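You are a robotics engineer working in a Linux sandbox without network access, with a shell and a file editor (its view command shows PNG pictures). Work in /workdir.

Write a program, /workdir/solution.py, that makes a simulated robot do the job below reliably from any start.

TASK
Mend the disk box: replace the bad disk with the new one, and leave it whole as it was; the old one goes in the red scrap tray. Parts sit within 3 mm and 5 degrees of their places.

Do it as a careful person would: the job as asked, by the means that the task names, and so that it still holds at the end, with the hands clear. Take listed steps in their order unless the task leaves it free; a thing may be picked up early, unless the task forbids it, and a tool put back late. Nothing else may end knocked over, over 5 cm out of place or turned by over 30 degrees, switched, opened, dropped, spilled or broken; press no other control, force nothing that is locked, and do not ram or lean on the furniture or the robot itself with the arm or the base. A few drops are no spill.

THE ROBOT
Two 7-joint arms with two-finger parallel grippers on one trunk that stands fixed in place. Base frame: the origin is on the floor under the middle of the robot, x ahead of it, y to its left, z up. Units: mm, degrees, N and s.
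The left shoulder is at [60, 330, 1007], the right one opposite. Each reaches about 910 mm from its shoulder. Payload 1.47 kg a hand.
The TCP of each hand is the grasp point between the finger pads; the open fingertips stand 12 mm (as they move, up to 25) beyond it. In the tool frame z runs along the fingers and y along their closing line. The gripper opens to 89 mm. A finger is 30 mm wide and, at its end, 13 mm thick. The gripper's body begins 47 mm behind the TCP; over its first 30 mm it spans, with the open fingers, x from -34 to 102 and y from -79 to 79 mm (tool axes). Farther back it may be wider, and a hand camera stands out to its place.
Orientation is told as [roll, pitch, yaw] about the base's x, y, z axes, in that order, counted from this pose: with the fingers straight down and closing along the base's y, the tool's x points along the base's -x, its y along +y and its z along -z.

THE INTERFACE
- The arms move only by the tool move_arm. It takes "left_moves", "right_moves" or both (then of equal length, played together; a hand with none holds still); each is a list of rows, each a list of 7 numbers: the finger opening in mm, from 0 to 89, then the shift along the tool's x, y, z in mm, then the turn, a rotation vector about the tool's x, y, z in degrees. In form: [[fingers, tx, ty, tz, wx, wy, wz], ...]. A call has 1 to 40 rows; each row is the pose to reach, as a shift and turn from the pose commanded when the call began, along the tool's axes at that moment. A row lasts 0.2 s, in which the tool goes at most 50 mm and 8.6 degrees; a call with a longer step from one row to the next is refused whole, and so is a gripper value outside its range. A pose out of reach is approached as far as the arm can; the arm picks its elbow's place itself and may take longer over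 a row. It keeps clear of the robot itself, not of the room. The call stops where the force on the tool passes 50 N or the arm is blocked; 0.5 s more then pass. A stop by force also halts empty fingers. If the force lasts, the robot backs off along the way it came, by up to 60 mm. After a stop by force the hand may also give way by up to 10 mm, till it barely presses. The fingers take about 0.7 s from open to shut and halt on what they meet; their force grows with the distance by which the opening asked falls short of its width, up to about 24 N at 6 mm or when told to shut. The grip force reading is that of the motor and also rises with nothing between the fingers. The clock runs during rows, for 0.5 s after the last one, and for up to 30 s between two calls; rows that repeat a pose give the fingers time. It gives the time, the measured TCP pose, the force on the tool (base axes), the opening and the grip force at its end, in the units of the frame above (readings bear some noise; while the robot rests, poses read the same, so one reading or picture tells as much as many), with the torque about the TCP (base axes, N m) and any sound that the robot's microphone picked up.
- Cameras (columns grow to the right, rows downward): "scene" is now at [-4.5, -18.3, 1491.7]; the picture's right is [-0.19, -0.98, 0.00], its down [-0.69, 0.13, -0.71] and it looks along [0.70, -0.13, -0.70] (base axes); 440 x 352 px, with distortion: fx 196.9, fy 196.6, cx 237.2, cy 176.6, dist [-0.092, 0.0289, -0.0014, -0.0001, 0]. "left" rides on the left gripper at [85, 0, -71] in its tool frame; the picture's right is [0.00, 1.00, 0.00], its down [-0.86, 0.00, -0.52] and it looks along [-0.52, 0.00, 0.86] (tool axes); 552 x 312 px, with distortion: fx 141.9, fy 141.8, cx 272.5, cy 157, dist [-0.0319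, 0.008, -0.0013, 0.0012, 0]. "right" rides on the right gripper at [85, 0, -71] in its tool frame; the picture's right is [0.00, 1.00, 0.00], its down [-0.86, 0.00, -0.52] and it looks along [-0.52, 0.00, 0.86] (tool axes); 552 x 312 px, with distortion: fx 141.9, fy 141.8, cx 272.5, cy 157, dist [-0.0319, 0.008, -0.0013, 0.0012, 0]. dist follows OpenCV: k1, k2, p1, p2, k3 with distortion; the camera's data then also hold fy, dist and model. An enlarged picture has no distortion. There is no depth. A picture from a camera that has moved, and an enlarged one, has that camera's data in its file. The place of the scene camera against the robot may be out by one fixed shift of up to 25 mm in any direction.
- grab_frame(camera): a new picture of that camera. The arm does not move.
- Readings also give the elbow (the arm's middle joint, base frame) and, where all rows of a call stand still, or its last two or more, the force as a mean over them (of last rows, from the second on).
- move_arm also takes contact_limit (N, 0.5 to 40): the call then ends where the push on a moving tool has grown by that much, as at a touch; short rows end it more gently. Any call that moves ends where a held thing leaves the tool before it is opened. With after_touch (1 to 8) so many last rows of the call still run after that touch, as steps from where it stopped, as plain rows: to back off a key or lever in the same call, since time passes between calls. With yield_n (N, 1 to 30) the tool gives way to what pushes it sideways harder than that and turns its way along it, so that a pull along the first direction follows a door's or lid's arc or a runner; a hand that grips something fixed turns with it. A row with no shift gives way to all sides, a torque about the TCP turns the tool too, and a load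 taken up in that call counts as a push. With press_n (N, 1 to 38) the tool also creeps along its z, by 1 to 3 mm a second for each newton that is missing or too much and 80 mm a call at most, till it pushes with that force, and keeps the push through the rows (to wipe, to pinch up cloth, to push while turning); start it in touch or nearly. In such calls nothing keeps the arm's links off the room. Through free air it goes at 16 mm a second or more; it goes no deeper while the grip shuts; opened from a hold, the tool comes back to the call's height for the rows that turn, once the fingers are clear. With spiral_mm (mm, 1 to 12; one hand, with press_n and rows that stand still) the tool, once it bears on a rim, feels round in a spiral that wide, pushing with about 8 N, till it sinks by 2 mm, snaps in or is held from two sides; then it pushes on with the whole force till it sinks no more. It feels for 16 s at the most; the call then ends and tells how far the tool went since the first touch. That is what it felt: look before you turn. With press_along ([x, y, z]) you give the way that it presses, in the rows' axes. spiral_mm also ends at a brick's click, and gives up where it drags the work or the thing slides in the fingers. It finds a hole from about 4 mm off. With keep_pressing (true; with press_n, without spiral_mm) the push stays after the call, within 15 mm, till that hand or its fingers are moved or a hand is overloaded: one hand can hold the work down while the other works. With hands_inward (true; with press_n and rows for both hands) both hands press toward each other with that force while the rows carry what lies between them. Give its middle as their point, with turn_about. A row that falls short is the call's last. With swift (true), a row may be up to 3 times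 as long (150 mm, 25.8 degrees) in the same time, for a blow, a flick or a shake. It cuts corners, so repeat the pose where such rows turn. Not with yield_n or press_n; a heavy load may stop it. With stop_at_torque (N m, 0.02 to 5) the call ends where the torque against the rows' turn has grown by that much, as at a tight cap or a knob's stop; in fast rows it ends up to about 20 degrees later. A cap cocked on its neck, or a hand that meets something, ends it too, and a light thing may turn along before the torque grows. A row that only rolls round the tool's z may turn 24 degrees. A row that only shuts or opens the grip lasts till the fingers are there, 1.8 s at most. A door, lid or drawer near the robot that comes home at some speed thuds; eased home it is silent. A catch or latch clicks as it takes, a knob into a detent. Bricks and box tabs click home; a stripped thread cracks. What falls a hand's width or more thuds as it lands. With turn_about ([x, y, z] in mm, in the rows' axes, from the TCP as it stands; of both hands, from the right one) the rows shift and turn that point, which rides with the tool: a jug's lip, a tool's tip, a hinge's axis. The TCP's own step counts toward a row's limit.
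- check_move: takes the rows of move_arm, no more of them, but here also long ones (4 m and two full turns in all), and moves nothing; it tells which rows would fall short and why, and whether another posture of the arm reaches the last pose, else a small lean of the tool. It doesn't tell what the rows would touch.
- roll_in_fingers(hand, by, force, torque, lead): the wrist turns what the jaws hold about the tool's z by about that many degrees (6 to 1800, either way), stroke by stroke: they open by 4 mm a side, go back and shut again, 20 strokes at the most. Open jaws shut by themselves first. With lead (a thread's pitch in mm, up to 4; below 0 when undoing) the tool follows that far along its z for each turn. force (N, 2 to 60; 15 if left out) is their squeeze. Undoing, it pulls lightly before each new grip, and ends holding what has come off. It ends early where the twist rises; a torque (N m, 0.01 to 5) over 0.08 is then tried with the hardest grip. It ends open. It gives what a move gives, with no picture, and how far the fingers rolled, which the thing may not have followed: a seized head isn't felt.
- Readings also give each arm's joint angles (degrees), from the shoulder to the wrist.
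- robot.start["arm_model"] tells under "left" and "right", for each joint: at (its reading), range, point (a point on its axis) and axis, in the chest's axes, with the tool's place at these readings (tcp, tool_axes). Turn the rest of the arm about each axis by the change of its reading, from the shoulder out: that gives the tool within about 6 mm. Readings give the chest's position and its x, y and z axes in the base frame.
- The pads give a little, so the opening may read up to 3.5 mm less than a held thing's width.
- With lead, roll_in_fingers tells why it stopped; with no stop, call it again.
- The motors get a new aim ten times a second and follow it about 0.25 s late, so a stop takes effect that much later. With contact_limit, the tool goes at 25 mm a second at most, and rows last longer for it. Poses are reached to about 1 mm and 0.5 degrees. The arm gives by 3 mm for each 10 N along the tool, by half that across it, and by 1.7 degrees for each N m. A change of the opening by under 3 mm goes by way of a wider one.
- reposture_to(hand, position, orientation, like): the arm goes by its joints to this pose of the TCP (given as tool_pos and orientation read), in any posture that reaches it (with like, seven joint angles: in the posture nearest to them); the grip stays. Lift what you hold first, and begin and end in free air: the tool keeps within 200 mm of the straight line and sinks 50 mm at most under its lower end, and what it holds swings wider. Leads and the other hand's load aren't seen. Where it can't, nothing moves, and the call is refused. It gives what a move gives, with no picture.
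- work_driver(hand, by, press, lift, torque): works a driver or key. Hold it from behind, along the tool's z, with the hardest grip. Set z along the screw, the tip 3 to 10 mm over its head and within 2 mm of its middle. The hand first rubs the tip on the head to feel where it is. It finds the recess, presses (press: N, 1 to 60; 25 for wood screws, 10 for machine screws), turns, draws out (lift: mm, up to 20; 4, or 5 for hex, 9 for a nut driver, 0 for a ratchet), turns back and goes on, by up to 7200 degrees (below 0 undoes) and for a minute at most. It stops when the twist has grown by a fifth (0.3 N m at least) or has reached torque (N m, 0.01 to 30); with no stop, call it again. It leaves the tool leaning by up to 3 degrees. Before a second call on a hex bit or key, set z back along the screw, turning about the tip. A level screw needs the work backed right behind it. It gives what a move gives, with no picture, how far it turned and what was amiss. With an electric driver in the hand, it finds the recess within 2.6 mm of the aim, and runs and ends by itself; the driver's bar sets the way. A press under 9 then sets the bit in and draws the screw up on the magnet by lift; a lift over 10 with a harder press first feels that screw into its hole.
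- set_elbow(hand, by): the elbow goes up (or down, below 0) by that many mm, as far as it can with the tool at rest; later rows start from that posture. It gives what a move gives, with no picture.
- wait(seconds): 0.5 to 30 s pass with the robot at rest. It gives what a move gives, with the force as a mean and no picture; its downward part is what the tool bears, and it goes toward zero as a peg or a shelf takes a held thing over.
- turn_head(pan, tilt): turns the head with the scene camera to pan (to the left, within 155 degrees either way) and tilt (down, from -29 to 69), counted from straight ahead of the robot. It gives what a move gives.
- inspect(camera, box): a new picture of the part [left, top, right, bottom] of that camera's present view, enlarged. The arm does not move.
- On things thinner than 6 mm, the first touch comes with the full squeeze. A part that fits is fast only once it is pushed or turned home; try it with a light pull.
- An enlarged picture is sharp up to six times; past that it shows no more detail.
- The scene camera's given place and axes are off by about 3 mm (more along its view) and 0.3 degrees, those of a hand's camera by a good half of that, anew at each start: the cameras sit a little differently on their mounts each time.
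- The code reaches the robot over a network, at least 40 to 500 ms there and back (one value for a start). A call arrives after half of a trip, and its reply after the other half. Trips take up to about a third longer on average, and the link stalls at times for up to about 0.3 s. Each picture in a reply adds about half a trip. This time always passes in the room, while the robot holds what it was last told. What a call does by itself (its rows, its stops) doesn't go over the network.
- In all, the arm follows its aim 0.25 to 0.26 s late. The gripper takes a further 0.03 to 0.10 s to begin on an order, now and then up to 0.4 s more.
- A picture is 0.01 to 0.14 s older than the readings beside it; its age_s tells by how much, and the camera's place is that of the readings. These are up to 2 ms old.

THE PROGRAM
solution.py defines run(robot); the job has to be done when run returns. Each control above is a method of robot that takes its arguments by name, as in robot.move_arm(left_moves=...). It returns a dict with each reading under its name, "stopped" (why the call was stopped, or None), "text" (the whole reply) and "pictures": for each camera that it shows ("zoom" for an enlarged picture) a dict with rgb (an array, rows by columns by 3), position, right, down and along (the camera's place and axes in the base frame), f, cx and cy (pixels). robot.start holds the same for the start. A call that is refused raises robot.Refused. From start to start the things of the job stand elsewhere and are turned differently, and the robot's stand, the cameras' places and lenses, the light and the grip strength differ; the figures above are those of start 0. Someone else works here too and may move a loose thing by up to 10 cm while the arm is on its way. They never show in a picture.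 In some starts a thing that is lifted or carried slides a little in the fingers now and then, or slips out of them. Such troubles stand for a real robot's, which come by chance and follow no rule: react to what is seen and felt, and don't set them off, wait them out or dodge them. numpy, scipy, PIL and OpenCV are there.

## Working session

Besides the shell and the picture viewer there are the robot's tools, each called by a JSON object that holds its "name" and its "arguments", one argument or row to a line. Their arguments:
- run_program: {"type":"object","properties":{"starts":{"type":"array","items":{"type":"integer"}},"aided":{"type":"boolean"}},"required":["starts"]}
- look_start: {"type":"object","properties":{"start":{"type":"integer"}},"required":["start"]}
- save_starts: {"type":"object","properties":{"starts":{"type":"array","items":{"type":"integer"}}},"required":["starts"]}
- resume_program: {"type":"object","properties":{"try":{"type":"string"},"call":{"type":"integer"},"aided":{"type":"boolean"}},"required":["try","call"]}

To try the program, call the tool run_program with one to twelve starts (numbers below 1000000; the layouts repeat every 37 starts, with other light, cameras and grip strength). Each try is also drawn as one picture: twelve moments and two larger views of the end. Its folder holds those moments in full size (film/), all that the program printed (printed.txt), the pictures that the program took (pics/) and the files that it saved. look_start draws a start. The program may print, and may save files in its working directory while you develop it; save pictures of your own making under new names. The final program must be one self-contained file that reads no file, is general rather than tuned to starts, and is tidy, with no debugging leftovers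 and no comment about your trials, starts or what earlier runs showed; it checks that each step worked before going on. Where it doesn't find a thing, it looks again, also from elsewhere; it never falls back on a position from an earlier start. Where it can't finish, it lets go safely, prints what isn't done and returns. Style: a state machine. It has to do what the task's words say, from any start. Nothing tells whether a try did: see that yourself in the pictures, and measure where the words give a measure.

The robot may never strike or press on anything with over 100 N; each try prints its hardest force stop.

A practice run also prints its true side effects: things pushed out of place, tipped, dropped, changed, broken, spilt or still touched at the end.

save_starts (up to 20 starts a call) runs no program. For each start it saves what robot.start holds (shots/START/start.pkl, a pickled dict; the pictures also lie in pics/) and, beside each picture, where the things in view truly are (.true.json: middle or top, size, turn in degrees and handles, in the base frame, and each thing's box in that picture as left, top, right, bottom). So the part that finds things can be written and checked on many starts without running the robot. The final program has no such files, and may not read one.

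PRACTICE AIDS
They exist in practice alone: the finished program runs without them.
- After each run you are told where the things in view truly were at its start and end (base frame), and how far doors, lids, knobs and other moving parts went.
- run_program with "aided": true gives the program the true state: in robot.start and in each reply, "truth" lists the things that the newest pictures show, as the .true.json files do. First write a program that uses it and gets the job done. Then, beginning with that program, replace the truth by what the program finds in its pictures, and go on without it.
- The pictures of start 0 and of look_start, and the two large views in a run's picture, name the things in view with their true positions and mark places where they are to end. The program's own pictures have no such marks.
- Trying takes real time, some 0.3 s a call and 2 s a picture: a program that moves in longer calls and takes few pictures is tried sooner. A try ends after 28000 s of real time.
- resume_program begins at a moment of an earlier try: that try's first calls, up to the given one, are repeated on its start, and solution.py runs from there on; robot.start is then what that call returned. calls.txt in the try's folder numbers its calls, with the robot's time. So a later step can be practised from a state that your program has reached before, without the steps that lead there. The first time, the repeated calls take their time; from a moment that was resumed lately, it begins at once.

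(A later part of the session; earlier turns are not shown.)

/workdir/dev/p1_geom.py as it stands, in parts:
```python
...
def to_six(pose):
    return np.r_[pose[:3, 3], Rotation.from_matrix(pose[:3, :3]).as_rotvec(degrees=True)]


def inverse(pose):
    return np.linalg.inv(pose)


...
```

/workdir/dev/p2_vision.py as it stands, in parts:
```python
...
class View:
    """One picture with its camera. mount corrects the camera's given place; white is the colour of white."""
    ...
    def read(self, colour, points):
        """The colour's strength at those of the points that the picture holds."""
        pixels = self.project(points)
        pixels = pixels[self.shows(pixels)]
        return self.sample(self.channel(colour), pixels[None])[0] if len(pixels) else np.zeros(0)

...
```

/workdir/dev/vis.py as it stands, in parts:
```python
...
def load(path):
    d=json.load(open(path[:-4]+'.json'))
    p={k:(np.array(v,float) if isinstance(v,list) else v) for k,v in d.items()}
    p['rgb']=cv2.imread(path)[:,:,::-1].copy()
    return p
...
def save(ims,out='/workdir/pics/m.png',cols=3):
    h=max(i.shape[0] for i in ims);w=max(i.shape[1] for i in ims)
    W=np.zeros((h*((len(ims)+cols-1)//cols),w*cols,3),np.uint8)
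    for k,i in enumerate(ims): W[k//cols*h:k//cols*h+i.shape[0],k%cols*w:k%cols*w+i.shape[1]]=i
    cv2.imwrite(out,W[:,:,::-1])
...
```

```bash
cd /workdir/dev; cat p3_models.py p4_arm.py p5_scene.py
```

```text
# ---------------------------------------------------------------- the parts

# The box's frame lies on the bench under its middle, with x from its front to its back. The frames of lid,
# bar and disks lie in the middle of their top faces, with the box's axes when they are in their seats.
LID_HEIGHT, BAR_HEIGHT, DISK_HEIGHT = 59.0, 47.6, 147.0
LID_SEAT, BAR_SEAT, DISK_SEAT, DISK_IN_HOLDER = 177.6, 172.8, 159.4, 152.0
TRAY_FLOOR, BENCH_RIM = 4.0, 15.0
SLOTS = (24.0, -24.0)


def disk_top(name, colour):
    """A disk, told by the two labels on its top."""
    labels = [Block((x, 0, 0), (30.2, 16.1, 0), colour) for x in (-31, 31)]
    return Shape(name, [Block((0, 0, -DISK_HEIGHT / 2), (102, 20, DISK_HEIGHT))] + labels,
                 colour, [label.middle for label in labels])


def whole_disk(top):
    """A disk, told by all of its labels, its dark body and its circuit board."""
    body, *labels = top.blocks
    stickers = [Block((0, y, -18.7), (45.3, 0, 24.7), top.key_colour) for y in (-10, 10)]
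    board = Block((0, 10, -117), (90, 0, 50), 'board')
    return Shape(top.name, [body._replace(colour='dark'), board] + labels + stickers, top.key_colour, [(0, 0, -18.7)])


def hand(width, padding=0.0):
    """The gripper and the wrist in the tool's frame."""
    tip = 25 - 13 * (width / 89) ** 2
    blocks = [Block((0, 0, -97), (72, 164, 100)), Block((-39, 0, -130), (78, 80, 60)),
              Block((0, 0, -220), (100, 100, 150))]
    for side in (-1, 1):
        blocks += [Block((0, side * (width / 2 + 6.5), tip - 35), (30, 13, 70)),
                   Block((0, side * (width / 2 + 22), tip - 57), (36, 36, 36))]
    return Shape('hand', [block._replace(size=np.add(block.size, 2 * padding)) for block in blocks])


HAND_CAMERA = Shape('hand camera', [Block((70, 0, -76), (68, 90, 58))])
LID_BLOCKS = [Block((0, 0, 8.8), (17.4, 59.2, 15.6), 'dark', 2.75), Block((0, 0, -LID_HEIGHT / 2), (127.4, 116.1, LID_HEIGHT))]
LID = Shape('lid', LID_BLOCKS + [Block((0, 0, 0), (127.4, 116.1, 0), 'pale')], 'dark', [(0, 0, 10)])
WHOLE_LID = Shape('lid', [LID_BLOCKS[0], LID_BLOCKS[1]._replace(colour='pale')], 'dark', [(0, 0, 10)])
BAR = Shape('clamp bar', [Block((0, 0, -5.65), (21.8, 103.9, 11.3), 'orange', 1.9)]
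            + [Block((0, y, 19 - BAR_HEIGHT), (11, 11, 38), 'orange') for y in (-46.7, 46.7)],
            'orange', [(0, 0, -6)], 35)
GOOD_DISK, BAD_DISK, NEW_DISK = disk_top('good disk', 'white'), disk_top('bad disk', 'red'), disk_top('new disk', 'green')
BODY = Shape('box', [Block((0, 0, 59.5), (127, 116, 119)), Block((-65.15, 0, 64.55), (0, 99.2, 94.1), 'dark')])
CLOSED_BOX = Shape('box', BODY.blocks + LID.placed(z=LID_SEAT), 'dark', [(0, 0, LID_SEAT + 10)])
OPEN_BOX = Shape('box', BODY.blocks + [Block((0, 0, 122.35), (119.5, 108.2, 5.7), 'dark')]
                 + [Block((0, y, 128.5), (6, 6, 7)) for y in (-46.7, 46.7)])
HOLDER = Shape('holder', [Block((0, 0, 2.5), (122, 54, 5)), Block((0, 0, 22.5), (114, 32, 45))])
TRAY = Shape('scrap tray', [Block((0, 0, 20), (177, 127, 40), 'tray')], 'tray', [(0, 0, 20)], 70)
TRAY_WALLS = Shape('scrap tray', [Block((x, 0, 20), (3, 130, 40)) for x in (-88.5, 88.5)]
                   + [Block((0, y, 20), (180, 3, 40)) for y in (-63.5, 63.5)])
BENCH = Shape('bench', [Block((400, 700, -30), (800, 1400, 60))])


# ---------------------------------------------------------------- arm and camera

class Trouble(Exception):
    """A step did not work."""


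class Dropped(Trouble):
    """The held part has left the fingers."""


SHOULDER = np.array([60.0, -330.0, 1007.0])
EASY_JOINTS = [5, 0, 10, 90, -5, 70, -165]


def overreach(tool):
    """By how much a tool pose lies beyond the right arm's reach."""
    axis = tool[:3, 2]
    back = SHOULDER - (tool[:3, 3] - 247 * axis)
    return np.linalg.norm(back - 76 * unit(back - (back @ axis) * axis)) - 649


def within_reach(tool):
    """The tool pose, drawn level toward the shoulder until it is reached with ease."""
    while overreach(tool) > -6:
        tool = shift(*2 * unit((SHOULDER - tool[:3, 3]) * (1, 1, 0))) @ tool
    return tool


def pose_of(reading, side):
    pose = shift(*reading[f'{side}_tool_pos'])
    pose[:3, :3] = Rotation.from_euler('xyz', reading[f'{side}_orientation'], degrees=True).as_matrix()
    return pose @ DOWN


class Arm:
    """The right arm. aim is the commanded tool pose, from which the rows of a move are counted."""

    def __init__(self, robot):
        self.robot, self.reading = robot, robot.start
        self.aim, self.opening = self.pose, 89.0
        self.heard = ''

    @property
    def pose(self):
        return pose_of(self.reading, 'right')

    @property
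    def width(self):
        return self.reading['right_width']

    @property
    def force(self):
        return np.array(self.reading['right_wrist_force'])

    def follow(self, poses, trust=0.6, **options):
        """Runs through the poses, a row each; tells whether it got to the end without a stop.

        trust is the weight of the last pose, against the measured one, in the new aim.
        """
        for first in range(0, len(poses), 40):
            batch, back = poses[first:first + 40], inverse(self.aim)
            rows = [[self.opening, *to_six(back @ pose).round(3).tolist()] for pose in batch]
            self.reading = self.robot.move_arm(right_moves=rows, **options)
            self.heard += ''.join(line for line in self.reading['text'].splitlines() if line.startswith('heard'))
            stop = self.reading['stopped']
            short = stop or gap(self.pose, batch[-1])[0] > 12 or 'out of reach' in self.reading['text']
            self.aim = self.pose if short else blend(self.pose, batch[-1], trust)
            if stop and 'left the tool' in stop:
                raise Dropped('the part slipped out of the fingers')
            if stop:
                return False
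        return True

    def glide(self, path, speed=160.0):
        """Goes to a pose, or along a path of poses over 0 to 1, starting and ending softly."""
        if not callable(path):
            path = partial(blend, self.aim, path)
        marks = [path(part) for part in np.linspace(0, 1, 13)]
        distance, angle = 12 * np.max([gap(a, b) for a, b in zip(marks, marks[1:])], axis=0)
        count = int(np.ceil(max(distance / speed, angle / 38) * np.pi / 2 / 0.2)) + 2
        offset = inverse(marks[0]) @ self.aim
        parts = (1 - np.cos(np.pi * np.arange(1, count + 1) / count)) / 2
        if not self.follow([path(part) @ blend(offset, np.eye(4), min(1, 4 * part)) for part in parts]):
            raise Trouble('the arm was stopped on its way')
        if gap(marks[-1], self.pose)[0] > 12:
            raise Trouble('the arm fell short of its aim')

    def feel(self, target, limit, step=4.0):
        """Creeps toward a pose; tells whether it met a push of limit (N) on the way."""
        distance, angle = gap(self.aim, target)
        count = int(max(distance / step, angle / 3)) + 1
        poses = [blend(self.aim, target, (row + 1) / count) for row in range(count)]
        return not self.follow(poses, contact_limit=limit)

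    def settle(self, target):
        """Trims what is left of the way to a pose that the tool is about at."""
        for _ in range(2):
            distance, angle = gap(target, self.pose)
            if distance < 1.0 and angle < 0.6:
                break
            self.follow([self.aim @ from_six(0.7 * to_six(inverse(self.pose) @ target))] * 2)

    def push(self, force, steps, until):
        """Feels its way to a vertical force on the tool, with none from the side; tells whether until() came true."""
        for _ in range(steps):
            if until():
                return True
            self.follow([shift(*np.clip(0.2 * (self.force - force * Z), -1.2, 1.2)) @ self.aim] * 3, trust=1.0)
        return until()

    def fingers(self, opening):
        self.opening = float(opening)
        self.follow([self.aim] * 3)

    def reposture(self, target):
        orientation = Rotation.from_matrix((target @ DOWN)[:3, :3]).as_euler('xyz', degrees=True)
        self.reading = self.robot.reposture_to(hand='right', position=target[:3, 3].tolist(),
                                               orientation=orientation.tolist(), like=EASY_JOINTS)
        self.aim = self.pose

    def cramped(self):
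        joints = self.reading['right_joint angles']
        return abs(joints[0]) > 60 or abs(joints[2]) > 60 or abs(joints[4]) > 80


class Camera:
    """The right hand's camera."""

    def __init__(self, robot, arm):
        self.robot, self.arm = robot, arm
        self.mount, self.white = np.eye(4), np.ones(3)
        self.finder = View(robot.start['pictures']['right'])
        self.offset = inverse(arm.pose) @ self.finder.given

    def wide(self):
        return View(self.robot.grab_frame(camera='right')['pictures']['right'], self.mount, self.white)

    def zoom(self, points, margin=14):
        """An enlarged view of the points."""
        self.finder.given = self.arm.pose @ self.offset
        pixels = self.finder.project(points)
        low = np.clip(pixels.min(axis=0) - margin, 0, self.finder.size - 60)
        high = np.clip(pixels.max(axis=0) + margin, low + 60, self.finder.size)
        reply = self.robot.inspect(camera='right', box=[int(value) for value in (*low, *high)])
        return View(reply['pictures']['zoom'], self.mount, self.white)


# ---------------------------------------------------------------- what is known of the bench

# tool is the tool's pose in the part's frame; width is what the fingers hold, and opening how far they open for it.
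Grasp = namedtuple('Grasp', 'tool width opening')


class Part:
    """A part to be handled.

    shape tells it from straight above and whole from any side; the first of grasps is its usual one.
    seat is its place in the box's frame, pose where it rests (None if not known), hold its pose in the tool's frame.
    """

    def __init__(self, shape, whole, height, weight, grasps, seat=None):
        self.name, self.shape, self.whole, self.height = shape.name, shape, whole, height
        self.weight, self.grasps, self.seat = weight, grasps, seat
        self.pose = self.hold = None
        self.fast = False


class Scene:
    def __init__(self):
        self.box = self.tray = self.holder = self.bench = self.good = self.mat = None
        self.lid = Part(LID, WHOLE_LID, LID_HEIGHT, 1.3, [Grasp(tool_pose((0, 0, 26), -90), 18, 50)], shift(z=LID_SEAT))
        self.bar = Part(BAR, BAR, BAR_HEIGHT, 0.4, [Grasp(tool_pose((0, 0, 13), -90), 22, 45)], shift(z=BAR_SEAT))
        self.bad = Part(BAD_DISK, whole_disk(BAD_DISK), DISK_HEIGHT, 4.0, [Grasp(tool_pose((-3, 0, 2), 0, 10), 20, 38)])
        self.new = Part(NEW_DISK, whole_disk(NEW_DISK), DISK_HEIGHT, 4.0, [Grasp(tool_pose((-6, 0, 3), 0, 20), 20, 38)])
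        self.parts = [self.lid, self.bar, self.bad, self.new]

    def seat(self, part):
        return self.box @ part.seat

    def seated(self, part, distance=3.0, angle=4.0):
        return part.pose is not None and part.seat is not None and near(part.pose, self.seat(part), distance, angle)

    def fitted(self, part):
        return part.fast and self.seated(part)

    def on_bench(self, part):
        return tilt(part.pose) < 4 and abs(part.pose[2, 3] - self.box[2, 3] - part.height) < 4

    def in_tray(self, part):
        middle = apply(inverse(self.tray) @ part.pose, (0, 0, -part.height / 2))
        return bool(np.all(abs(middle) < (45, 30, 40)))

    def move_box(self, pose):
        """Takes a new pose for the box, and with it for the parts that sit in it."""
        for part in filter(self.seated, self.parts):
            part.pose = pose @ part.seat
        self.box = pose

    def box_shape(self, without=None):
        """The box as it looks now."""
        if self.seated(self.lid) and without is not self.lid:
            return CLOSED_BOX
        return Shape('box', OPEN_BOX.blocks + ([] if self.good is None else GOOD_DISK.placed(*self.good[:3, 3])))

    def things(self, without=None):
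        """All that stands on the bench, as (shape, pose) pairs."""
        things = [(self.box_shape(without), self.box), (HOLDER, self.holder), (TRAY_WALLS, self.tray)]
        things += [(part.whole, part.pose) for part in self.parts if part is not without]
        return [(shape, pose) for shape, pose in things if pose is not None]

    def top(self, without=None):
        """The height of the highest thing on the bench."""
        return max(apply(pose, shape.corners())[:, 2].max() for shape, pose in self.things(without))

    def room(self, part, tool, opening):
        """The least gap that a hand has to anything but the part, on its way to a pose."""
        hands = [(shape, tool @ shift(z=-back)) for shape in (hand(opening), HAND_CAMERA) for back in (0, 25, 50)]
        return clearance(hands, self.things(part) + [(BENCH, self.bench)])

    def near_box(self, point):
        return np.linalg.norm((point - self.box[:3, 3])[:2]) < 380

    def map_mat(self, view):
        """Notes where the bench's mat shows bare, and where its front and right edges run."""
        steps = np.arange(-350, 351, 2.5)
        points = np.stack(np.meshgrid(steps, steps, [0.0], indexing='ij'), -1)[:, :, 0]
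        pixels = view.project(apply(self.box, points))
        bare = (view.sample(view.channel('mat'), pixels) > 0.035) & view.shows(pixels)
        count, patches, sizes, _ = cv2.connectedComponentsWithStats(cv2.erode(bare.astype(np.uint8), np.ones((3, 3))))
        if count < 2:
            raise Trouble('the bench was not found')
        mat = patches == 1 + np.argmax(sizes[1:, cv2.CC_STAT_AREA])
        front, right = (steps[np.argmax(mat.sum(axis=axis) > 20)] - 3.5 - BENCH_RIM for axis in (1, 0))
        self.mat, self.bench = (apply(self.box, points), bare), self.box @ shift(front, right)
        note('bench', front, right)  # dev

    def free_place(self, part, preferred):
        """The part's pose upright on the mat, as near to the preferred place as there is room for it."""
        points, bare = self.mat
        window = (np.ptp(part.shape.corners(), axis=0)[1::-1] + 28) // 5 * 2 + 1
        places = points[cv2.blur(bare.astype(np.float32), window.astype(int)) > 0.985]
        places = places[np.argsort(np.linalg.norm(places - apply(self.box, (*preferred, 0)), axis=1))]
        usual = part.grasps[0]
        for place in places[:2000:4]:
            pose = shift(*place + part.height * Z) @ turn(Z, heading(self.box))
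            if clearance([(part.shape, pose)], self.things(part)) > 12 and self.room(part, pose @ usual.tool, usual.opening) > 2:
                return pose
        raise Trouble(f'there is no room on the mat for the {part.name}')
```

```bash
cd /workdir/dev; cat p6_job.py
```

```text
# ---------------------------------------------------------------- the job

# delivery is the state that brings the part to its goal, and done tells whether it is there.
Step = namedtuple('Step', 'words part delivery done')

FIRST_LOOKOUTS = [tool_pose((540, -240, 1150), 0, 15), tool_pose((480, -420, 1150), -20, 15),
                  tool_pose((520, -60, 1150), -30, 15)]
LOOKOUTS = [tool_pose((-140, -40, 410), 0, 15), tool_pose((-90, -190, 380), 0, 15), tool_pose((-110, 130, 380), 0, 15)]
TRIES = 8


def straight_way(lift):
    return shift(z=lift)


def lid_way(lift):
    """The lid's pose over its seat. It leans toward the robot as it rises, which keeps it within reach."""
    lean = 6 * np.clip((lift - 12) / 45, 0, 1)
    return shift(z=lift - LID_HEIGHT) @ turn(Y, -lean) @ shift(z=LID_HEIGHT)


class Job:
    """The state machine: each state is a method that does one thing, checks it and names the next state."""

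    def __init__(self, robot):
        self.robot, self.arm, self.scene = robot, Arm(robot), Scene()
        self.camera = Camera(robot, self.arm)
        scene = self.scene
        self.steps = [Step('take off the lid', scene.lid, 'set_aside', scene.on_bench),
                      Step('take off the clamp bar', scene.bar, 'set_aside', scene.on_bench),
                      Step('put the bad disk in the scrap tray', scene.bad, 'scrap', scene.in_tray),
                      Step('fit the new disk', scene.new, 'fit', scene.fitted),
                      Step('put the clamp bar back', scene.bar, 'fit', scene.fitted),
                      Step('put the lid back', scene.lid, 'fit', scene.fitted)]
        self.holding, self.grip, self.place, self.tries = False, None, None, 0

    @property
    def part(self):
        return self.steps[0].part

    def run(self):
        state = 'clear_view'
        while self.steps and self.tries < TRIES:
            note('== state', state, self.part.name)  # dev
            try:
                state = getattr(self, state)()
            except (Trouble, self.robot.Refused) as trouble:
                print(f'Trouble in trying to {self.steps[0].words}: {trouble}.')
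                note('TROUBLE', trouble)  # dev
                self.tries += 1
                self.make_safe(trouble)
                state = 'find_box' if self.scene.bench is None else 'plan'
        with suppress(Trouble, self.robot.Refused):
            self.overview()
        print('Not done: ' + ', '.join(step.words for step in self.steps) if self.steps else 'The disk box is mended.')

    # ------------------------------------------------------------ states that look

    def clear_view(self):
        """Parks the left hand beside the work."""
        way = to_six(inverse(pose_of(self.robot.start, 'left')) @ tool_pose((380, 380, 1130), -20))
        count = int(max(np.linalg.norm(way[:3]) / 35, np.linalg.norm(way[3:]) / 6)) + 1
        self.robot.move_arm(left_moves=[[89.0, *(way * (row + 1) / count).tolist()] for row in range(count)])
        return 'find_box'

    def find_box(self):
        for lookout in FIRST_LOOKOUTS:
            self.arm.reposture(lookout)
            views = [self.camera.wide()]
            found = search(CLOSED_BOX, views, [shift(z=750)], range(-40, 41, 10),
                           lambda point: 350 < point[0] < 950 and -750 < point[1] < 300, range(-90, 91, 15))
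            for guess, _ in found:
                pose, quality = fit(CLOSED_BOX, guess, views, (10, 10, 20, 0, 0, 5), 8)
                if quality > 0.5:
                    self.scene.box = pose
                    return 'measure_box'
        raise Trouble('the disk box was not found')

    def measure_box(self):
        """Measures the box and the camera's mount together, from three sides, and takes the lid for white."""
        scene, camera, views = self.scene, self.camera, []
        pose = scene.box
        for station in (tool_pose((-110, 0, 290), 0, 25), tool_pose((-20, 0, 280), -10), tool_pose((-10, 0, 250), -90)):
            self.arm.glide(within_reach(scene.box @ station))
            views.append(camera.zoom(apply(pose, CLOSED_BOX.corners())))
            if len(views) == 1:
                pose = fit(CLOSED_BOX, narrow(CLOSED_BOX, pose, views, 8, 3).pose, views, (10, 10, 20, 0, 0, 5), 4).pose
        for reach in (4, 2):
            pose, quality = fit(CLOSED_BOX, pose, views, (5, 5, 5, 0, 0, 2), reach, mount_freedom=(2, 2, 2, 0.2, 0.2, 0.2))
        note('box', to_six(pose), quality, 'mount', to_six(views[0].mount))  # dev
        if quality < 0.6:
            raise Trouble('the disk box could not be measured')
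        plate = views[1].project(apply(pose, [(x, y, LID_SEAT) for x in (-45, -30) for y in range(-40, 41, 5)]))
        white = np.median(View.sample(views[1].rgb, plate[None])[0], axis=0) * camera.white
        scene.box, camera.mount, camera.white = pose, views[0].mount, white / white.mean()
        scene.lid.pose, scene.bar.pose = scene.seat(scene.lid), scene.seat(scene.bar)
        return 'look_round'

    def look_round(self):
        """Finds the tray, the new disk in its holder, and the bench's edges."""
        scene = self.scene
        view = self.overview()
        self.find_tray(view)
        self.find(scene.new)
        scene.holder = raised(level(scene.new.pose), -DISK_IN_HOLDER)
        scene.map_mat(view)
        return 'plan'

    def read_labels(self):
        """Tells the bad disk by its red labels."""
        scene = self.scene
        seats = [shift(0, slot, DISK_SEAT) for slot in SLOTS]
        labels = np.concatenate([key + grid(6, 2) for key in BAD_DISK.keys])
        for station in (tool_pose((-10, 0, 235), 0, 10), tool_pose((-10, 0, 235), -90)):
            self.travel(scene.box @ station)
            view = self.track_box()
            red = [np.mean(view.read('red', apply(scene.box @ seat, labels)) > 0.4) for seat in seats]
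            note('red', red)  # dev
            if max(red) > 0.3 and min(red) < 0.1:
                scene.good, scene.bad.seat, scene.new.seat = seats[np.argmin(red)], *[seats[np.argmax(red)]] * 2
                scene.bad.pose = scene.seat(scene.bad)
                return 'plan'
        raise Trouble('the bad disk could not be told from the good one')

    def locate(self):
        """Looks for a part that is not where it was."""
        self.find(self.part)
        return 'plan'

    def plan(self):
        """Chooses what the present step needs next."""
        step, part, scene = self.steps[0], self.part, self.scene
        if part.seat is None:
            return 'read_labels'
        if part.pose is None:
            return 'locate'
        if step.done(part):
            self.steps.pop(0)
            self.tries = 0
            return 'plan'
        self.grip = part.grasps[0]
        room = scene.room(part, part.pose @ self.grip.tool, self.grip.opening)
        note('room', room, overreach(part.pose @ self.grip.tool))  # dev
        if tilt(part.pose) > 30 or room < -3:
            self.tries = TRIES
            raise Trouble('cannot grasp')
        if step.delivery == 'set_aside':
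            scene.map_mat(self.overview())
            self.place = scene.free_place(part, (-110, -150) if part is scene.lid else (-150, 0))
            note('place', to_six(inverse(scene.box) @ self.place))  # dev
        if step.delivery == 'scrap':
            self.find_tray(self.overview())
        return 'grasp'

    # ------------------------------------------------------------ states that move a part

    def grasp(self):
        part, grip, arm = self.part, self.grip, self.arm
        self.travel(part.pose @ grip.tool @ shift(z=-45), grip.opening)
        self.confirm(part, 8)
        tool = part.pose @ grip.tool
        arm.glide(tool @ shift(z=-38))
        arm.feel(tool, 5)
        reached = gap(arm.pose, tool)[0] < 3.5
        self.confirm(part, 4)
        if not reached:
            raise Trouble(f'the fingers could not be brought round the {part.name}')
        arm.settle(part.pose @ grip.tool)
        arm.fingers(0)
        if abs(arm.width - grip.width) > 3:
            raise Trouble(f'the fingers did not close on the {part.name}')
        self.holding, part.fast, part.hold = True, False, inverse(arm.pose) @ part.pose
        part.hold[1, 3] = inverse(grip.tool)[1, 3]
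        return 'press_home' if self.steps[0].delivery == 'fit' and self.scene.seated(part) else 'lift'

    def lift(self):
        """Draws the part out of whatever holds it, up to where it passes over the box."""
        part, arm = self.part, self.arm
        if arm.feel(raised(arm.aim, 14), 25, 3):
            raise Trouble(f'the {part.name} does not come free')
        self.rise(part)
        if self.feel_hold(part) > 7:
            raise Trouble(f'the {part.name} has slid down in the fingers')
        return self.steps[0].delivery

    def set_aside(self):
        part = self.part
        self.carry(part, self.passing(part, self.place))
        self.feel_hold(part)
        self.carry(part, raised(self.place, 20))
        self.feel_hold(part)
        if self.lower(part, self.place, straight_way, 20, -6) is None:
            raise Trouble(f'the {part.name} did not touch the bench')
        self.release(part)
        part.pose = self.place
        return 'check'

    def scrap(self):
        """Stands the disk's foot in the tray, leans the disk over and lets it slide off the fingers."""
        part, arm, scene = self.part, self.arm, self.scene
        foot = shift(z=DISK_HEIGHT) @ inverse(part.hold)
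        start = arm.aim @ inverse(foot)

        def leaning(x, z, lean):
            return scene.tray @ shift(x, 0, z) @ turn(Z, -90) @ turn(X, lean) @ foot

        end = leaning(55, start[2, 3] - scene.tray[2, 3], 0) @ inverse(foot)
        arm.glide(lambda share: blend(start, end, share) @ turn(X, 50 * share) @ foot)
        self.find_tray(self.camera.wide())
        self.feel_hold(part)
        foot = shift(z=DISK_HEIGHT) @ inverse(part.hold)
        arm.glide(leaning(72, 60, 55))
        arm.glide(leaning(74, TRAY_FLOOR + 20, 55), 60)
        if not arm.feel(leaning(74, TRAY_FLOOR, 55), 2.5, 1.5):
            raise Trouble(f'the {part.name} did not touch the floor of the tray')
        self.holding, part.pose = False, None
        for opening in (35, 55, 72, 89):
            arm.fingers(opening)
        arm.glide(shift(*30 * (arm.aim @ part.hold)[:3, 2]) @ arm.aim, 40)
        arm.glide(raised(arm.aim, 140))
        self.find_tray(self.overview())
        part.pose = self.survey(part, scene.tray @ shift(-DISK_HEIGHT / 2, 0, TRAY_FLOOR + 10) @ turn(Z, -90) @ turn(X, 90))
        return 'plan'

    def fit(self):
        """Brings the part over its seat and lowers it in."""
        part, arm, scene = self.part, self.arm, self.scene
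        way = lid_way if part is scene.lid else straight_way
        self.track_box()
        seat = scene.seat(part)
        depth = self.passing(part, seat)[2, 3] - seat[2, 3]
        self.carry(part, seat @ way(depth))
        self.feel_hold(part)
        left = self.lower(part, seat, way, depth, 11)
        self.feel_hold(part)
        if left is not None and gap(arm.pose @ part.hold, seat)[0] > 11:
            raise Trouble(f'the {part.name} is blocked on its way in')
        return 'press_home'

    def press_home(self):
        """Pushes the part into its catch. If no snap is heard, a light pull must show that it is fast."""
        part, arm = self.part, self.arm
        seat = self.scene.seat(part)
        arm.heard = ''
        left = (arm.pose @ part.hold)[2, 3] - seat[2, 3]
        arm.settle(raised(seat, left) @ inverse(part.hold))
        arm.feel(raised(seat, -3) @ inverse(part.hold), 8, 1.2)
        part.fast = arm.push(32, 20, lambda: arm.force[2] > (8 if 'snap' in arm.heard else 26)) and 'snap' in arm.heard
        note('pushed', part.name, to_six(inverse(seat) @ arm.pose @ part.hold), arm.heard)  # dev
        if not part.fast:
            home = arm.pose[2, 3]
            arm.push(-part.weight - 6, 30, lambda: arm.force[2] < -part.weight - 1.8 or arm.pose[2, 3] > home + 2.5)
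            part.fast = arm.pose[2, 3] < home + 2.5 and 'pop' not in arm.heard
            note('pulled', part.fast)  # dev
        arm.push(0, 10, lambda: np.linalg.norm(arm.force) < 6)
        self.release(part)
        part.pose = seat
        self.confirm(part, 8)
        if not self.scene.fitted(part):
            raise Trouble(f'the {part.name} is not fast in its place')
        return 'plan'

    def check(self):
        self.confirm(self.part, 8)
        return 'plan'

    # ------------------------------------------------------------ looking

    def overview(self, lookout=LOOKOUTS[0]):
        """A wide view from high up, where the arm also gets back into an easy posture."""
        if self.scene.box is None:
            raise Trouble('the disk box was not found')
        self.travel(self.scene.box @ lookout, 89)
        if self.arm.cramped():
            self.arm.reposture(self.arm.aim)
        return self.camera.wide()

    def hand_screens(self):
        """What the hand and its load hide."""
        tool = self.arm.pose
        return [(hand(self.arm.width, 2), tool)] + ([(self.part.shape, tool @ self.part.hold)] if self.holding else [])

    def track_box(self):
        """Checks where the box stands, and gives the view in which it did."""
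        scene = self.scene
        without = self.part if self.holding else None
        shape = scene.box_shape(without)
        screens = self.hand_screens() + [(part.shape, part.pose) for part in scene.parts[1:]
                                         if part is not without and part.pose is not None and shape is not CLOSED_BOX]
        views = [self.camera.zoom(apply(scene.box, shape.corners()))]
        pose, quality = fit(shape, scene.box, views, (3, 3, 0, 0, 0, 2), 3, screens)
        note('track box', to_six(inverse(scene.box) @ pose), quality)  # dev
        keep('box', 'track', views[0], pose, self)  # dev
        if quality < 0.45:
            views = [self.camera.wide()]
            pose = narrow(shape, scene.box, views, 120, 15, screens).pose
            views = [self.camera.zoom(apply(pose, shape.corners()))]
            pose, quality = fit(shape, narrow(shape, pose, views, 8, 3, screens).pose, views, (5, 5, 0, 0, 0, 3), 3, screens)
            note('track box far', to_six(inverse(scene.box) @ pose), quality)  # dev
        if quality < 0.45:
            raise Trouble('the disk box is not where it was')
        if not near(pose, scene.box, 2.0, 1.2):
            scene.move_box(pose)
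        return views[0]

    def find_tray(self, view):
        scene = self.scene
        screens = self.hand_screens() + [(BODY, scene.box)]
        pose, quality = Fit(None, 0) if scene.tray is None else fit(TRAY, scene.tray, [view], (10, 10, 0, 0, 0, 5), 8, screens)
        if quality < 0.35:
            for guess, _ in search(TRAY, [view], [scene.box], range(-90, 90, 15), scene.near_box, count=1):
                pose, quality = fit(TRAY, guess, [view], (10, 10, 0, 0, 0, 5), 8, screens)
        note('tray', to_six(inverse(scene.box) @ pose), quality)  # dev
        if quality < 0.3:
            raise Trouble('the scrap tray was not found')
        scene.tray = shift(*pose[:3, 3]) @ turn(Z, wrap(heading(pose), 180))

    def find(self, part):
        """Searches the bench for a part from the lookouts, and takes a close look at what may be it."""
        scene, views = self.scene, []
        rises = [0, DISK_IN_HOLDER - DISK_HEIGHT] + ([] if part.seat is None else [part.seat[2, 3] - part.height])
        for lookout in LOOKOUTS:
            views.insert(0, self.overview(lookout))
            keep(part.name, 'search', views[0], None, self)  # dev
            found = search(part.shape, views, [scene.box @ shift(z=part.height)], range(-90, 90, 15), scene.near_box, rises, count=1)
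            note('search', part.name, [(to_six(inverse(scene.box) @ p), q) for p, q in found])  # dev
            for guess, quality in found:
                part.pose = self.survey(part, guess) if quality > 0.25 else None
                if part.pose is not None:
                    return
        self.tries = TRIES  # dev
        raise Trouble(f'the {part.name} was not found')

    def survey(self, part, guess):
        """The pose of a part that is about at guess, from two close looks, or None."""
        scene, views = self.scene, []
        corners = apply(guess, part.whole.corners())
        height = max(corners[:, 2].max() + 90, scene.top(part) + 70)
        for side in (-50, 50):
            self.travel(tool_pose((*corners[:, :2].mean(axis=0) + (50, side), height), 0, 15), 89)
            views.append(self.camera.zoom(corners, 22))
            keep(part.name, 'survey', views[-1], guess, self)  # dev
        shape, screens = part.shape if tilt(guess) < 20 else part.whole, scene.things(part)
        pose, quality = fit(shape, narrow(shape, guess, views, 15, 10, screens).pose, views, (8, 8, 8, 8, 8, 8), 5, screens)
        note('survey', part.name, to_six(inverse(scene.box) @ pose), quality)  # dev
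        return pose if quality > 0.5 else None

    def confirm(self, part, tolerance):
        """Measures the part under the hand anew, and checks that it is where it was thought to be."""
        guess, scene, screens = part.pose, self.scene, self.hand_screens()
        views = [self.camera.zoom(apply(guess, part.shape.marks()), 22)]
        pose = narrow(part.shape, guess, views, 9, 6, screens).pose
        pose, quality = fit(part.shape, pose, views, (5, 5, 3, 2, 2, 4), 3, screens)
        flat = fit(part.shape, shift(*pose[:2, 3], guess[2, 3]) @ turn(Z, heading(pose)), views, (5, 5, 0, 0, 0, 4), 3, screens)
        note('measure', part.name, to_six(inverse(scene.box) @ pose), quality, to_six(inverse(scene.box) @ flat.pose), flat.quality)  # dev
        keep(part.name, 'measure', views[0], flat.pose, self)  # dev
        if tilt(pose) < 2 and flat.quality > quality - 0.12:
            pose, quality = flat
        part.pose = pose if quality > 0.5 else None
        if scene.seated(part, 2.5, 2.5):
            part.pose = scene.seat(part)
        if part.pose is None or not near(pose, guess, tolerance, 6):
            raise Trouble(f'the {part.name} is not where it was')

    def feel_hold(self, part):
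        """Measures how the held part lies in the fingers, and tells how far it has slid between them."""
        tool, screens = self.arm.pose, self.hand_screens()[:1]
        views = [self.camera.zoom(apply(tool @ part.hold, part.shape.marks()), 22)]
        best = fit(part.shape, tool @ part.hold, views, (1, 0.3, 1, 0.3, 0.7, 0.3), 1.5, screens, tool)
        first = best.quality  # dev
        for drop in (4, 10, 16):
            slid = fit(part.shape, raised(tool @ part.hold, -drop), views, (4, 0.3, 4, 0.3, 4, 0.3), 5, screens, tool)
            best = slid if slid.quality > best.quality + 0.03 else best
        note('hold', part.name, to_six(inverse(tool) @ best.pose @ self.grip.tool), best.quality, first)  # dev
        keep(part.name, 'hold', views[0], best.pose, self)  # dev
        if best.quality > 0.45:
            part.hold = inverse(tool) @ best.pose
        return np.linalg.norm((part.hold @ self.grip.tool)[:3, 3])

    # ------------------------------------------------------------ handling

    def travel(self, target, opening=None):
        """Brings the empty hand to a pose, or as near as it reaches, over whatever stands on the bench."""
        arm = self.arm
        height = max(self.scene.top() + 45, self.scene.box[2, 3] + 235)
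        far = np.linalg.norm((target - arm.aim)[:2, 3]) > 30 or gap(arm.aim, target)[1] > 15
        if far and arm.aim[2, 3] < height - 8:
            arm.glide(within_reach(raised(arm.aim, height - arm.aim[2, 3])))
        arm.opening = float(opening or arm.opening)
        if far and target[2, 3] < height - 8:
            arm.glide(within_reach(raised(target, height - target[2, 3])), 220)
        arm.glide(within_reach(target), 220)

    def passing(self, part, pose):
        """A pose of the part, raised to where it passes over the box."""
        scene = self.scene
        foot = 183 if part is scene.lid else 176
        if part is scene.new and (inverse(scene.box) @ part.pose)[1, 3] * np.sign(part.seat[1, 3]) > 20:
            foot = 150
        return raised(pose, scene.box[2, 3] + foot + part.height - pose[2, 3])

    def rise(self, part):
        """Takes the held part straight up from where it is to where it passes over the box."""
        arm = self.arm
        start = arm.aim @ part.hold
        lift = max(self.passing(part, start)[2, 3] - start[2, 3], 0)
        way = lid_way if part is self.scene.lid and overreach(raised(arm.aim, lift)) > -25 else straight_way
        turned = shift(*start[:3, 3]) @ turn(Z, heading(self.scene.box))
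        arm.glide(lambda share: turned @ way(lift * share) @ inverse(turned) @ start @ inverse(part.hold), 90)

    def carry(self, part, pose):
        self.arm.glide(pose @ inverse(part.hold))

    def lower(self, part, goal, way, start, end):
        """Lowers the held part along its way to a goal, from one lift to another; gives the lift at which it bears."""
        arm = self.arm

        def tool(lift):
            return goal @ way(lift) @ inverse(part.hold)

        arm.glide(tool(start))
        arm.settle(tool(start))
        free, lift, step = arm.force[2], start, min(3.0, (start - end) / 20)
        while lift > end + 1:
            if arm.follow([tool(lift) for lift in np.arange(lift - step, end, -step)] + [tool(end)], contact_limit=4):
                break
            before, lift = lift, start - (tool(start) - arm.pose)[2, 3]
            note('lower stop', lift, arm.force[2] - free)  # dev
            if arm.force[2] > free + 4 or lift > before - 1.5:
                return lift
        return None

    def release(self, part):
        arm = self.arm
        arm.fingers(self.grip.opening)
        self.holding = False
        arm.glide(within_reach(arm.aim @ shift(z=-45)), 80)

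    def make_safe(self, trouble):
        """Puts a held part back where it came from, and takes the hand clear."""
        part, arm = self.part, self.arm
        if self.holding and not isinstance(trouble, Dropped):
            with suppress(Trouble, self.robot.Refused):
                self.put_back(part)
        if self.holding:
            part.pose = None
        with suppress(Trouble, self.robot.Refused):
            self.holding = False
            if arm.opening < 30:
                arm.fingers(45)
            if part.pose is None:
                arm.glide(within_reach(raised(arm.aim, max(self.scene.box[2, 3] + 320 - arm.aim[2, 3], 0))), 100)

    def put_back(self, part):
        self.rise(part)
        above = self.passing(part, part.pose)
        self.carry(part, above)
        self.feel_hold(part)
        self.lower(part, part.pose, straight_way, (above - part.pose)[2, 3], -6)
        self.release(part)


def run(robot):
    robot = spy(robot)  # dev
    job = _state['job'] = Job(robot)  # dev
    return job.run()  # dev
    Job(robot).run()
```

```bash
cd /workdir/dev; cat p9_dev.py build.py lg.sh sum.py; cat p0* 2>/dev/null; ls /workdir /workdir/tries 2>/dev/null | head -60
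```

```text
# ---- development logging
import pickle, time
np.set_printoptions(suppress=True, precision=1, linewidth=400)
_log = []
_kept = []
_state = {'n': 0, 'truth': None, 'box': None}


def _fmt(a):
    if isinstance(a, (float, np.floating)): return '%.2f' % a
    if isinstance(a, (list, tuple)): return '(' + ', '.join(_fmt(x) for x in a) + ')'
    return str(a)


def note(*a):
    with open('log.txt', 'a') as f: f.write('    ' + ' '.join(_fmt(x) for x in a) + '\n')


def keep(name, kind, view, pose, job):
    _kept.append(dict(n=_state['n'], name=name, kind=kind, pose=pose, tool=job.arm.pose, width=job.arm.width, mount=view.mount,
                      white=job.camera.white, box=job.scene.box, truth=_state['truth'], pic=view.picture if kind in ('search', 'survey') else None,
                      scene={k: v for k, v in vars(job.scene).items() if isinstance(v, np.ndarray)}, poses=[p.pose for p in job.scene.parts], seat=job.scene.bad.seat, given=view.given))
    pickle.dump(_kept, open('kept.pkl', 'wb'))


class spy:
    def __init__(s, robot):
        s._r = robot; s.start = robot.start; s.Refused = robot.Refused; s._seen = {}

    def __getattr__(s, name):
        f = getattr(s._r, name)
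        def call(**kw):
            try:
                r = _hook(s, name, f, kw)
            except s.Refused as e:
                note('REFUSED', name, e); raise
            _state['n'] += 1
            line = '%3d t%.0f %s' % (_state['n'], r.get('time_s', 0), name)
            if name in ('move_arm', 'reposture_to', 'wait', 'set_elbow'):
                extra = [l for l in r['text'].split('\n') if l and not l.startswith(('left_', 'right_', 'chest', 'head', 'time_s', 'right joints', 'left joints'))]
                line += ' n%d %s %s %s F%s w%.1f j%s %s' % (len(kw.get('right_moves', [])), 'cl%g' % kw['contact_limit'] if 'contact_limit' in kw else '', r['right_tool_pos'], r['right_orientation'], r['right_wrist_force'], r['right_width'], [int(j) for j in r['right_joint angles']], ' | '.join(e[:110] for e in extra))
            else:
                line += ' '.join(l for l in r['text'].split('\n') if l.startswith('heard'))
            if r.get('truth'):
                _state['truth'] = r['truth']
                for t in r['truth']:
                    if 'centre' in t and 'foot_top_z' in t and 'plug' not in t['name']:
                        v = (t['centre'], t['yaw'], t['tilt'])
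                        if s._seen.get(t['name']) != v:
                            line += '\n        TRUE %s %s yaw %s tilt %s' % (t['name'], *v)
                        s._seen[t['name']] = v
            with open('log.txt', 'a') as fh: fh.write(line + '\n')
            return r
        return call


_drops = {}      # steps left -> (sideways distance, height above the start) at which the fingers open


def _hook(s, name, f, kw):
    job = _state.get('job')
    if name == 'move_arm' and job and job.steps and job.holding and len(job.steps) in _drops and 'right_moves' in kw and job.part.pose is not None:
        side, up = _drops[len(job.steps)]
        for i, row in enumerate(kw['right_moves']):
            way = (job.arm.aim @ from_six(np.array(row[1:])) @ job.part.hold - job.part.pose)[:3, 3]
            if np.hypot(*way[:2]) >= side and way[2] >= up:
                del _drops[len(job.steps)]
                rows = [list(r) for r in kw['right_moves'][:i + 2]]
                for r in rows[i:]: r[0] = job.grip.width + 7.0
                f(right_moves=rows)
                r = f(right_moves=[[0.0] + [0.0] * 6] * 3)
                note('FORCED DROP', job.part.name, way)
                r['stopped'] = 'the held thing left the tool'
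                return r
    return f(**kw)


def _rng(robot):
    return np.random.default_rng(int(np.asarray(robot.start['pictures']['scene']['rgb']).astype(np.int64).sum()))
import sys,glob
src=''.join(open(f).read() for f in sorted(glob.glob('/workdir/dev/p[1-8]_*.py')))
if len(sys.argv)>1 and sys.argv[1]=='final':
    src=''.join(l for l in src.splitlines(True) if not l.rstrip().endswith('# dev'))
else:
    src+=open('/workdir/dev/p9_dev.py').read()
    if len(sys.argv)>1: src+=open(sys.argv[1]).read()
open('/workdir/solution.py','w').write(src)
compile(src,'solution.py','exec')
print(len(src.splitlines()),'lines')
#!/bin/bash
# notes only
grep -vE "^ *[0-9]+ t[0-9]+ (move_arm|inspect|grab_frame|reposture)|TRUE" runs/$1/log.txt | sed 's/  */ /g; s/\[ /[/g; s/ \]/]/g; s/== state/==/' | cut -c1-${2:-150}
import sys,glob,re
for d in sorted(glob.glob('/workdir/runs/%s_start*'%sys.argv[1]),key=lambda d:int(d.split('start')[1])):
    L=open(d+'/log.txt').read().splitlines()
    last={}; ev=[]; state=''
    for i,l in enumerate(L):
        m=re.match(r'\s+TRUE (.*?) \[(.*)\] yaw (\S+) tilt (\S+)',l)
        if m: last[m[1]]=([float(x) for x in m[2].split(',')],float(m[3]),float(m[4]))
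        if '== state' in l: state=l.split()[-1]
        if 'left the tool' in l:
            ev.append('SLIP %s call %s tcp %s -> %s'%(state,l.split()[0],re.search(r'\[.*?\]',l)[0],' ; '.join(x.strip()[5:] for x in L[i+1:i+4] if 'TRUE' in x and 'leaflet' not in x)))
        if 'hardest' in l and 'stopped' in l: ev.append('FORCE '+l[:20]+l[l.index('stops'):][:45])
        if 'pushed' in l and 'snap' not in l: ev.append('NOSNAP '+l.strip())
        if 'no touch' in l: ev.append('no touch')
    b=last['disk box'][0]
    rel=lambda n:[round(last[n][0][k]-(b[k] if k<2 else 0)) for k in range(3)]+[last[n][1],last[n][2]] if n in last else None
    print(d.split('/')[-1],'box',b[:2],'lid',rel('disk box lid'),'new',rel('new disk'),'bad',rel('bad disk'),'tray',rel('red scrap tray')[:2], '|', open(d+'/printed.txt').read().strip().splitlines()[-1][:40])
    for e in ev: print('      ',e)
/workdir:
dev
pics
runs
shots
solution.py
start0
```

```bash
cd /workdir; ls runs | sed 's/_start.*//' | sort | uniq -c | tr '\n' ' '; echo; for n in 008 009 010 011 012 013 014 015 016 017; do python3 dev/sum.py $n 2>/dev/null | grep -B1 SLIP | cut -c1-260; done
```

```text
      1 002       1 003       1 004       1 005       1 006       1 007       1 008      12 009       1 010       1 011      11 012       1 013      12 014      12 015       1 016       2 017      12 018      12 019 
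012_start0 box [675.0, -180.0] lid [-110, -151, 778, -90.0, 0.0] new [61, -247, 750, 109.0, 90.0] bad [-22, 158, 754, 8.0, 90.0] tray [-11, 158] | Not done: fit_new_disk
       SLIP fit_new_disk call 84 tcp [717.7, -315.2, 1032.0] -> new disk [736.0, -427.0, 750.0] yaw 109.0 tilt 90
--
012_start4 box [675.0, -180.0] lid [0, 0, 897, -90.0, 0.0] new [0, -24, 826, -90.0, 0.0] bad [-27, 160, 772, 180.0, 76.0] tray [-13, 157] | The disk box is mended.
       SLIP take_off_lid call 20 tcp [667.3, -181.0, 996.5] -> disk box lid [675.0, -180.0, 898.0] yaw -90.0 tilt 0
       SLIP fit_new_disk call 98 tcp [720.7, -315.5, 993.6] -> new disk [724.0, -315.0, 818.0] yaw -90.0 tilt 0
       SLIP fit_lid call 153 tcp [570.6, -330.0, 968.8] -> disk box lid [566.0, -330.0, 778.0] yaw -90.0 tilt 0
014_start39 box [675.0, -230.0] lid [0, 0, 897, -90.0, 0.0] new [0, -24, 826, -90.0, 0.0] bad [-10, 158, 754, 7.0, 90.0] tray [-10, 158] | The disk box is mended.
       SLIP scrap_bad_disk call 62 tcp [671.8, -254.3, 975.7] -> bad disk [675.0, -254.0, 825.0] yaw -90.0 tilt 0
       SLIP scrap_bad_disk call 76 tcp [671.2, -253.2, 1041.2] -> bad disk [675.0, -255.0, 827.0] yaw -90.0 tilt 0
--
014_start48 box [675.0, -230.0] lid [0, 0, 897, -90.0, 0.0] new [0, -24, 826, -90.0, 0.0] bad [-10, 159, 754, 6.0, 90.0] tray [-10, 158] | The disk box is mended.
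       SLIP take_off_lid call 20 tcp [674.7, -230.9, 960.4] -> 
015_start74 box [680.0, -205.0] lid [-111, -125, 778, -90.0, 0.0] new [-3, 1, 938, -90.0, 0.0] bad [-17, 185, 754, 4.0, 90.0] tray [-15, 183] | <run_path>.Trouble: the arm fell short o
       SLIP fit_new_disk call 101 tcp [669.7, -205.3, 996.8] -> new disk [675.0, -204.0, 825.0] yaw -90.0 tilt 0
--
015_start82 box [675.0, -180.0] lid [0, 0, 897, -90.0, 0.0] new [0, -24, 826, -90.0, 0.0] bad [-12, 160, 754, 5.0, 90.0] tray [-10, 158] | The disk box is mended.
       SLIP fit_new_disk call 91 tcp [721.3, -315.5, 946.0] -> new disk [725.0, -315.0, 818.0] yaw -90.0 tilt 0
       NOSNAP pushed new disk [ 0.6  0.1 -0.8 -0.1 -0.8 -0.1]
       SLIP fit_lid call 169 tcp [570.8, -329.5, 983.4] -> disk box lid [570.0, -332.0, 778.0] yaw -90.0 tilt 0
015_start83 box [679.0, -263.0] lid [-110, -116, 778, -90.0, 0.0] new [-3, 4, 938, -90.0, 0.0] bad [-17, 193, 754, 3.0, 90.0] tray [-14, 191] | <run_path>.Trouble: the arm fell short o
       SLIP scrap_bad_disk call 62 tcp [672.1, -254.6, 1007.5] -> bad disk [675.0, -254.0, 825.0] yaw -90.0 tilt 0
       SLIP fit_new_disk call 110 tcp [670.7, -254.1, 930.0] -> new disk [674.0, -255.0, 825.0] yaw -91.0 tilt 0
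017_start111 box [675.0, -180.0] lid [0, 0, 897, -90.0, 0.0] new [0, -24, 826, -90.0, 0.0] bad [-11, 159, 754, 6.0, 90.0] tray [-10, 158] | The disk box is mended.
       SLIP disk call 103 tcp [719.0, -314.9, 1040.5] -> new disk [726.0, -315.0, 818.0] yaw -90.0 tilt 0
```

```bash
cd /workdir; cat dev/x_data2.py; cat dev/vis.py; cat dev/mont.py; cat dev/kin.py
```

```text
class DataJob(Job):
    count = 0

    def plan(self):
        scene = self.scene
        if self.part is scene.new and scene.new.seat is None:
            scene.new.seat = shift(0, -24, DISK_SEAT)
        if self.part is scene.new and scene.new.pose is not None:
            self.count += 1
            if self.count > 4:
                self.steps.pop(0)
            else:
                _drops[2] = (0, self.rng.uniform(55, 141))
        return Job.plan(self)

    def locate(self):
        part, scene = self.part, self.scene
        view = self.overview()
        t = [t for t in _state['truth'] if part.name in t['name']]
        note('LANDED', part.name, [(np.array(t['centre']) - scene.box[:3, 3], t['yaw'], t['tilt']) for t in t])
        if part is scene.new and t and t[0]['tilt'] < 5 and t[0]['centre'][2] < 822:
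            return Job.locate(self)
        for lookout in LOOKOUTS:
            keep(part.name, 'search', self.overview(lookout), None, self)
        if t and t[0]['centre'][2] > 700:
            c = np.array(t[0]['centre'])
            for side in (-50, 50):
                self.travel(tool_pose((*c[:2] + (50, side), max(t[0]['foot_top_z'][1] + 90, scene.top(part) + 70)), 0, 15), 89)
                keep(part.name, 'survey', self.camera.zoom(np.concatenate([c + grid(70, 70) + (0, 0, z) for z in (-20, 30)]), 22), None, self)
        self.steps.pop(0)
        self.tries = 0
        return 'plan'


def run(robot):
    robot = spy(robot)
    job = _state['job'] = DataJob(robot)
    job.rng = _rng(robot)
    job.steps = [job.steps[0], job.steps[3], job.steps[5]]
    _drops[1] = (job.rng.uniform(5, 160), 0)
    import io, contextlib
    with contextlib.redirect_stdout(io.StringIO()):
        job.run()
import json,glob,time
for f in ('p1_geom','p2_vision','p3_models'): exec(open('/workdir/dev/%s.py'%f).read())
np.set_printoptions(suppress=True,precision=2,linewidth=170)
def load(path):
    d=json.load(open(path[:-4]+'.json'))
    p={k:(np.array(v,float) if isinstance(v,list) else v) for k,v in d.items()}
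    p['rgb']=cv2.imread(path)[:,:,::-1].copy()
    return p
def draw(view,shape,pose,screens=(),s=2,crop=True):
    im=np.clip(view.rgb,0,255).astype(np.uint8)
    im=cv2.resize(im,None,fx=s,fy=s,interpolation=cv2.INTER_CUBIC)
    o=shape.outline(pose,view,screens)
    m=match_edges(shape,pose,view,0.8,screens)
    for u,v in view.project(apply(pose,o.points)): cv2.circle(im,(int(round((u+.5)*s-.5)),int(round((v+.5)*s-.5))),1,(255,0,255),-1)
    if m:
        for (u,v),e in zip(view.project(apply(pose,m.points)),misfit(m,pose)):
            if abs(e)<2.5: cv2.circle(im,(int(round((u+.5)*s-.5)),int(round((v+.5)*s-.5))),1,(0,255,255) if abs(e)<1 else (255,255,0),-1)
    return im
def save(ims,out='/workdir/pics/m.png',cols=3):
    h=max(i.shape[0] for i in ims);w=max(i.shape[1] for i in ims)
    W=np.zeros((h*((len(ims)+cols-1)//cols),w*cols,3),np.uint8)
    for k,i in enumerate(ims): W[k//cols*h:k//cols*h+i.shape[0],k%cols*w:k%cols*w+i.shape[1]]=i
    cv2.imwrite(out,W[:,:,::-1])
BOX={0:(675,-180),1:(725,-230),2:(675,-230),3:(675,-180),4:(675,-180),5:(675,-230),6:(675,-180),7:(675,-180),8:(675,-180),9:(675,-230),10:(675,-280),11:(675,-230)}
import sys
from PIL import Image, ImageDraw
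def mont(files,out,cols=2,scale=1.0,label=True):
    ims=[Image.open(f).convert('RGB') for f in files]
    ims=[m.resize((int(m.width*scale),int(m.height*scale)),Image.LANCZOS) for m in ims]
    w=max(m.width for m in ims);h=max(m.height for m in ims)
    rows=(len(ims)+cols-1)//cols
    W=Image.new('RGB',(w*cols,h*rows))
    for i,m in enumerate(ims):
        if label: ImageDraw.Draw(m).text((2,2),'/'.join(files[i].split('/')[-3:]).replace('/pics',''),fill=(255,255,0))
        W.paste(m,((i%cols)*w,(i//cols)*h))
    W.save(out)
if __name__=='__main__':
    mont(sys.argv[4:],sys.argv[1],int(sys.argv[2]),float(sys.argv[3]))
import numpy as np, pickle, sys
sys.path.insert(0,'/workdir/dev')
from lib import *
from scipy.optimize import least_squares
def fk(m,q):
    R=np.eye(3); t=np.zeros(3)
    pts=[]
    for a,p,d in zip(m['axis'],m['point'],np.array(q)-m['at']):
        a=np.array(a);p=np.array(p)
        pts.append(R@p+t)
        Q=Rot.from_rotvec(a/np.linalg.norm(a)*np.radians(d)).as_matrix()
        t=t+R@(p-Q@p); R=R@Q
    return R@np.array(m['tcp'])+t+[0,0,1007], R@np.array(m['tool_axes']).T, np.array(pts)+[0,0,1007]
def ik(m,p,R,q0,w=0.01):
    rg=np.array(m['range'])
    def f(q):
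        P,Q,_=fk(m,q)
        return np.r_[P-p, 5*Rot.from_matrix(R.T@Q).as_rotvec(degrees=True), w*(q-q0)]
    s=least_squares(f,np.clip(q0,rg[:,0]+1,rg[:,1]-1),bounds=(rg[:,0],rg[:,1]))
    return s.x, np.linalg.norm(s.fun[:6])
if __name__=='__main__':
    st=pickle.load(open('/workdir/shots/0/start.pkl','rb'))
    m=st['arm_model']['right']
    print(fk(m,[77.8, -17.8, -55.4, 124.4, -56.5, 33.0, -121.9])[0])
    np.set_printoptions(suppress=True,precision=1)
    for p in [[675,-180,900],[675,-180,1050],[725,-315,880],[775,-415,880],[775,-415,1060],[665,-22,880],[665,28,880],[500,-300,800],[560,-180,1000],[450,-280,1100]]:
        for yaw in [0,-90,90]:
            q,e=ik(m,np.array(p,float),ori2R([0,0,yaw]),np.array([10,20,0,100,0,80,-170-yaw if yaw<=0 else 100.]))
            print(p,yaw,q,round(e,1),fk(m,q)[2][3])
```

```bash
cd /workdir/dev; cat > t5.py <<'EOF'
exec(open('/workdir/dev/vis.py').read())
import pickle
ims=[]
for r in ('017_start111','017_start112'):
    K=pickle.load(open('/workdir/runs/%s/kept.pkl'%r,'rb'))
    for k in K:
        if k['kind']=='survey' and k['name']=='bad disk':
            v=View(k['pic'],k['mount'],k['white']); print(v.size, to_six(inverse(k['box'])@k['tool']))
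            ims.append(np.clip(v.rgb,0,255).astype(np.uint8))
save(ims[:4],cols=2)
EOF
python3 t5.py
```

```text
Traceback (most recent call last):
  File "/workdir/dev/t5.py", line 8, in <module>
    v=View(k['pic'],k['mount'],k['white']); print(v.size, to_six(inverse(k['box'])@k['tool']))
  File "<string>", line 7, in __init__
TypeError: 'NoneType' object is not subscriptable
```

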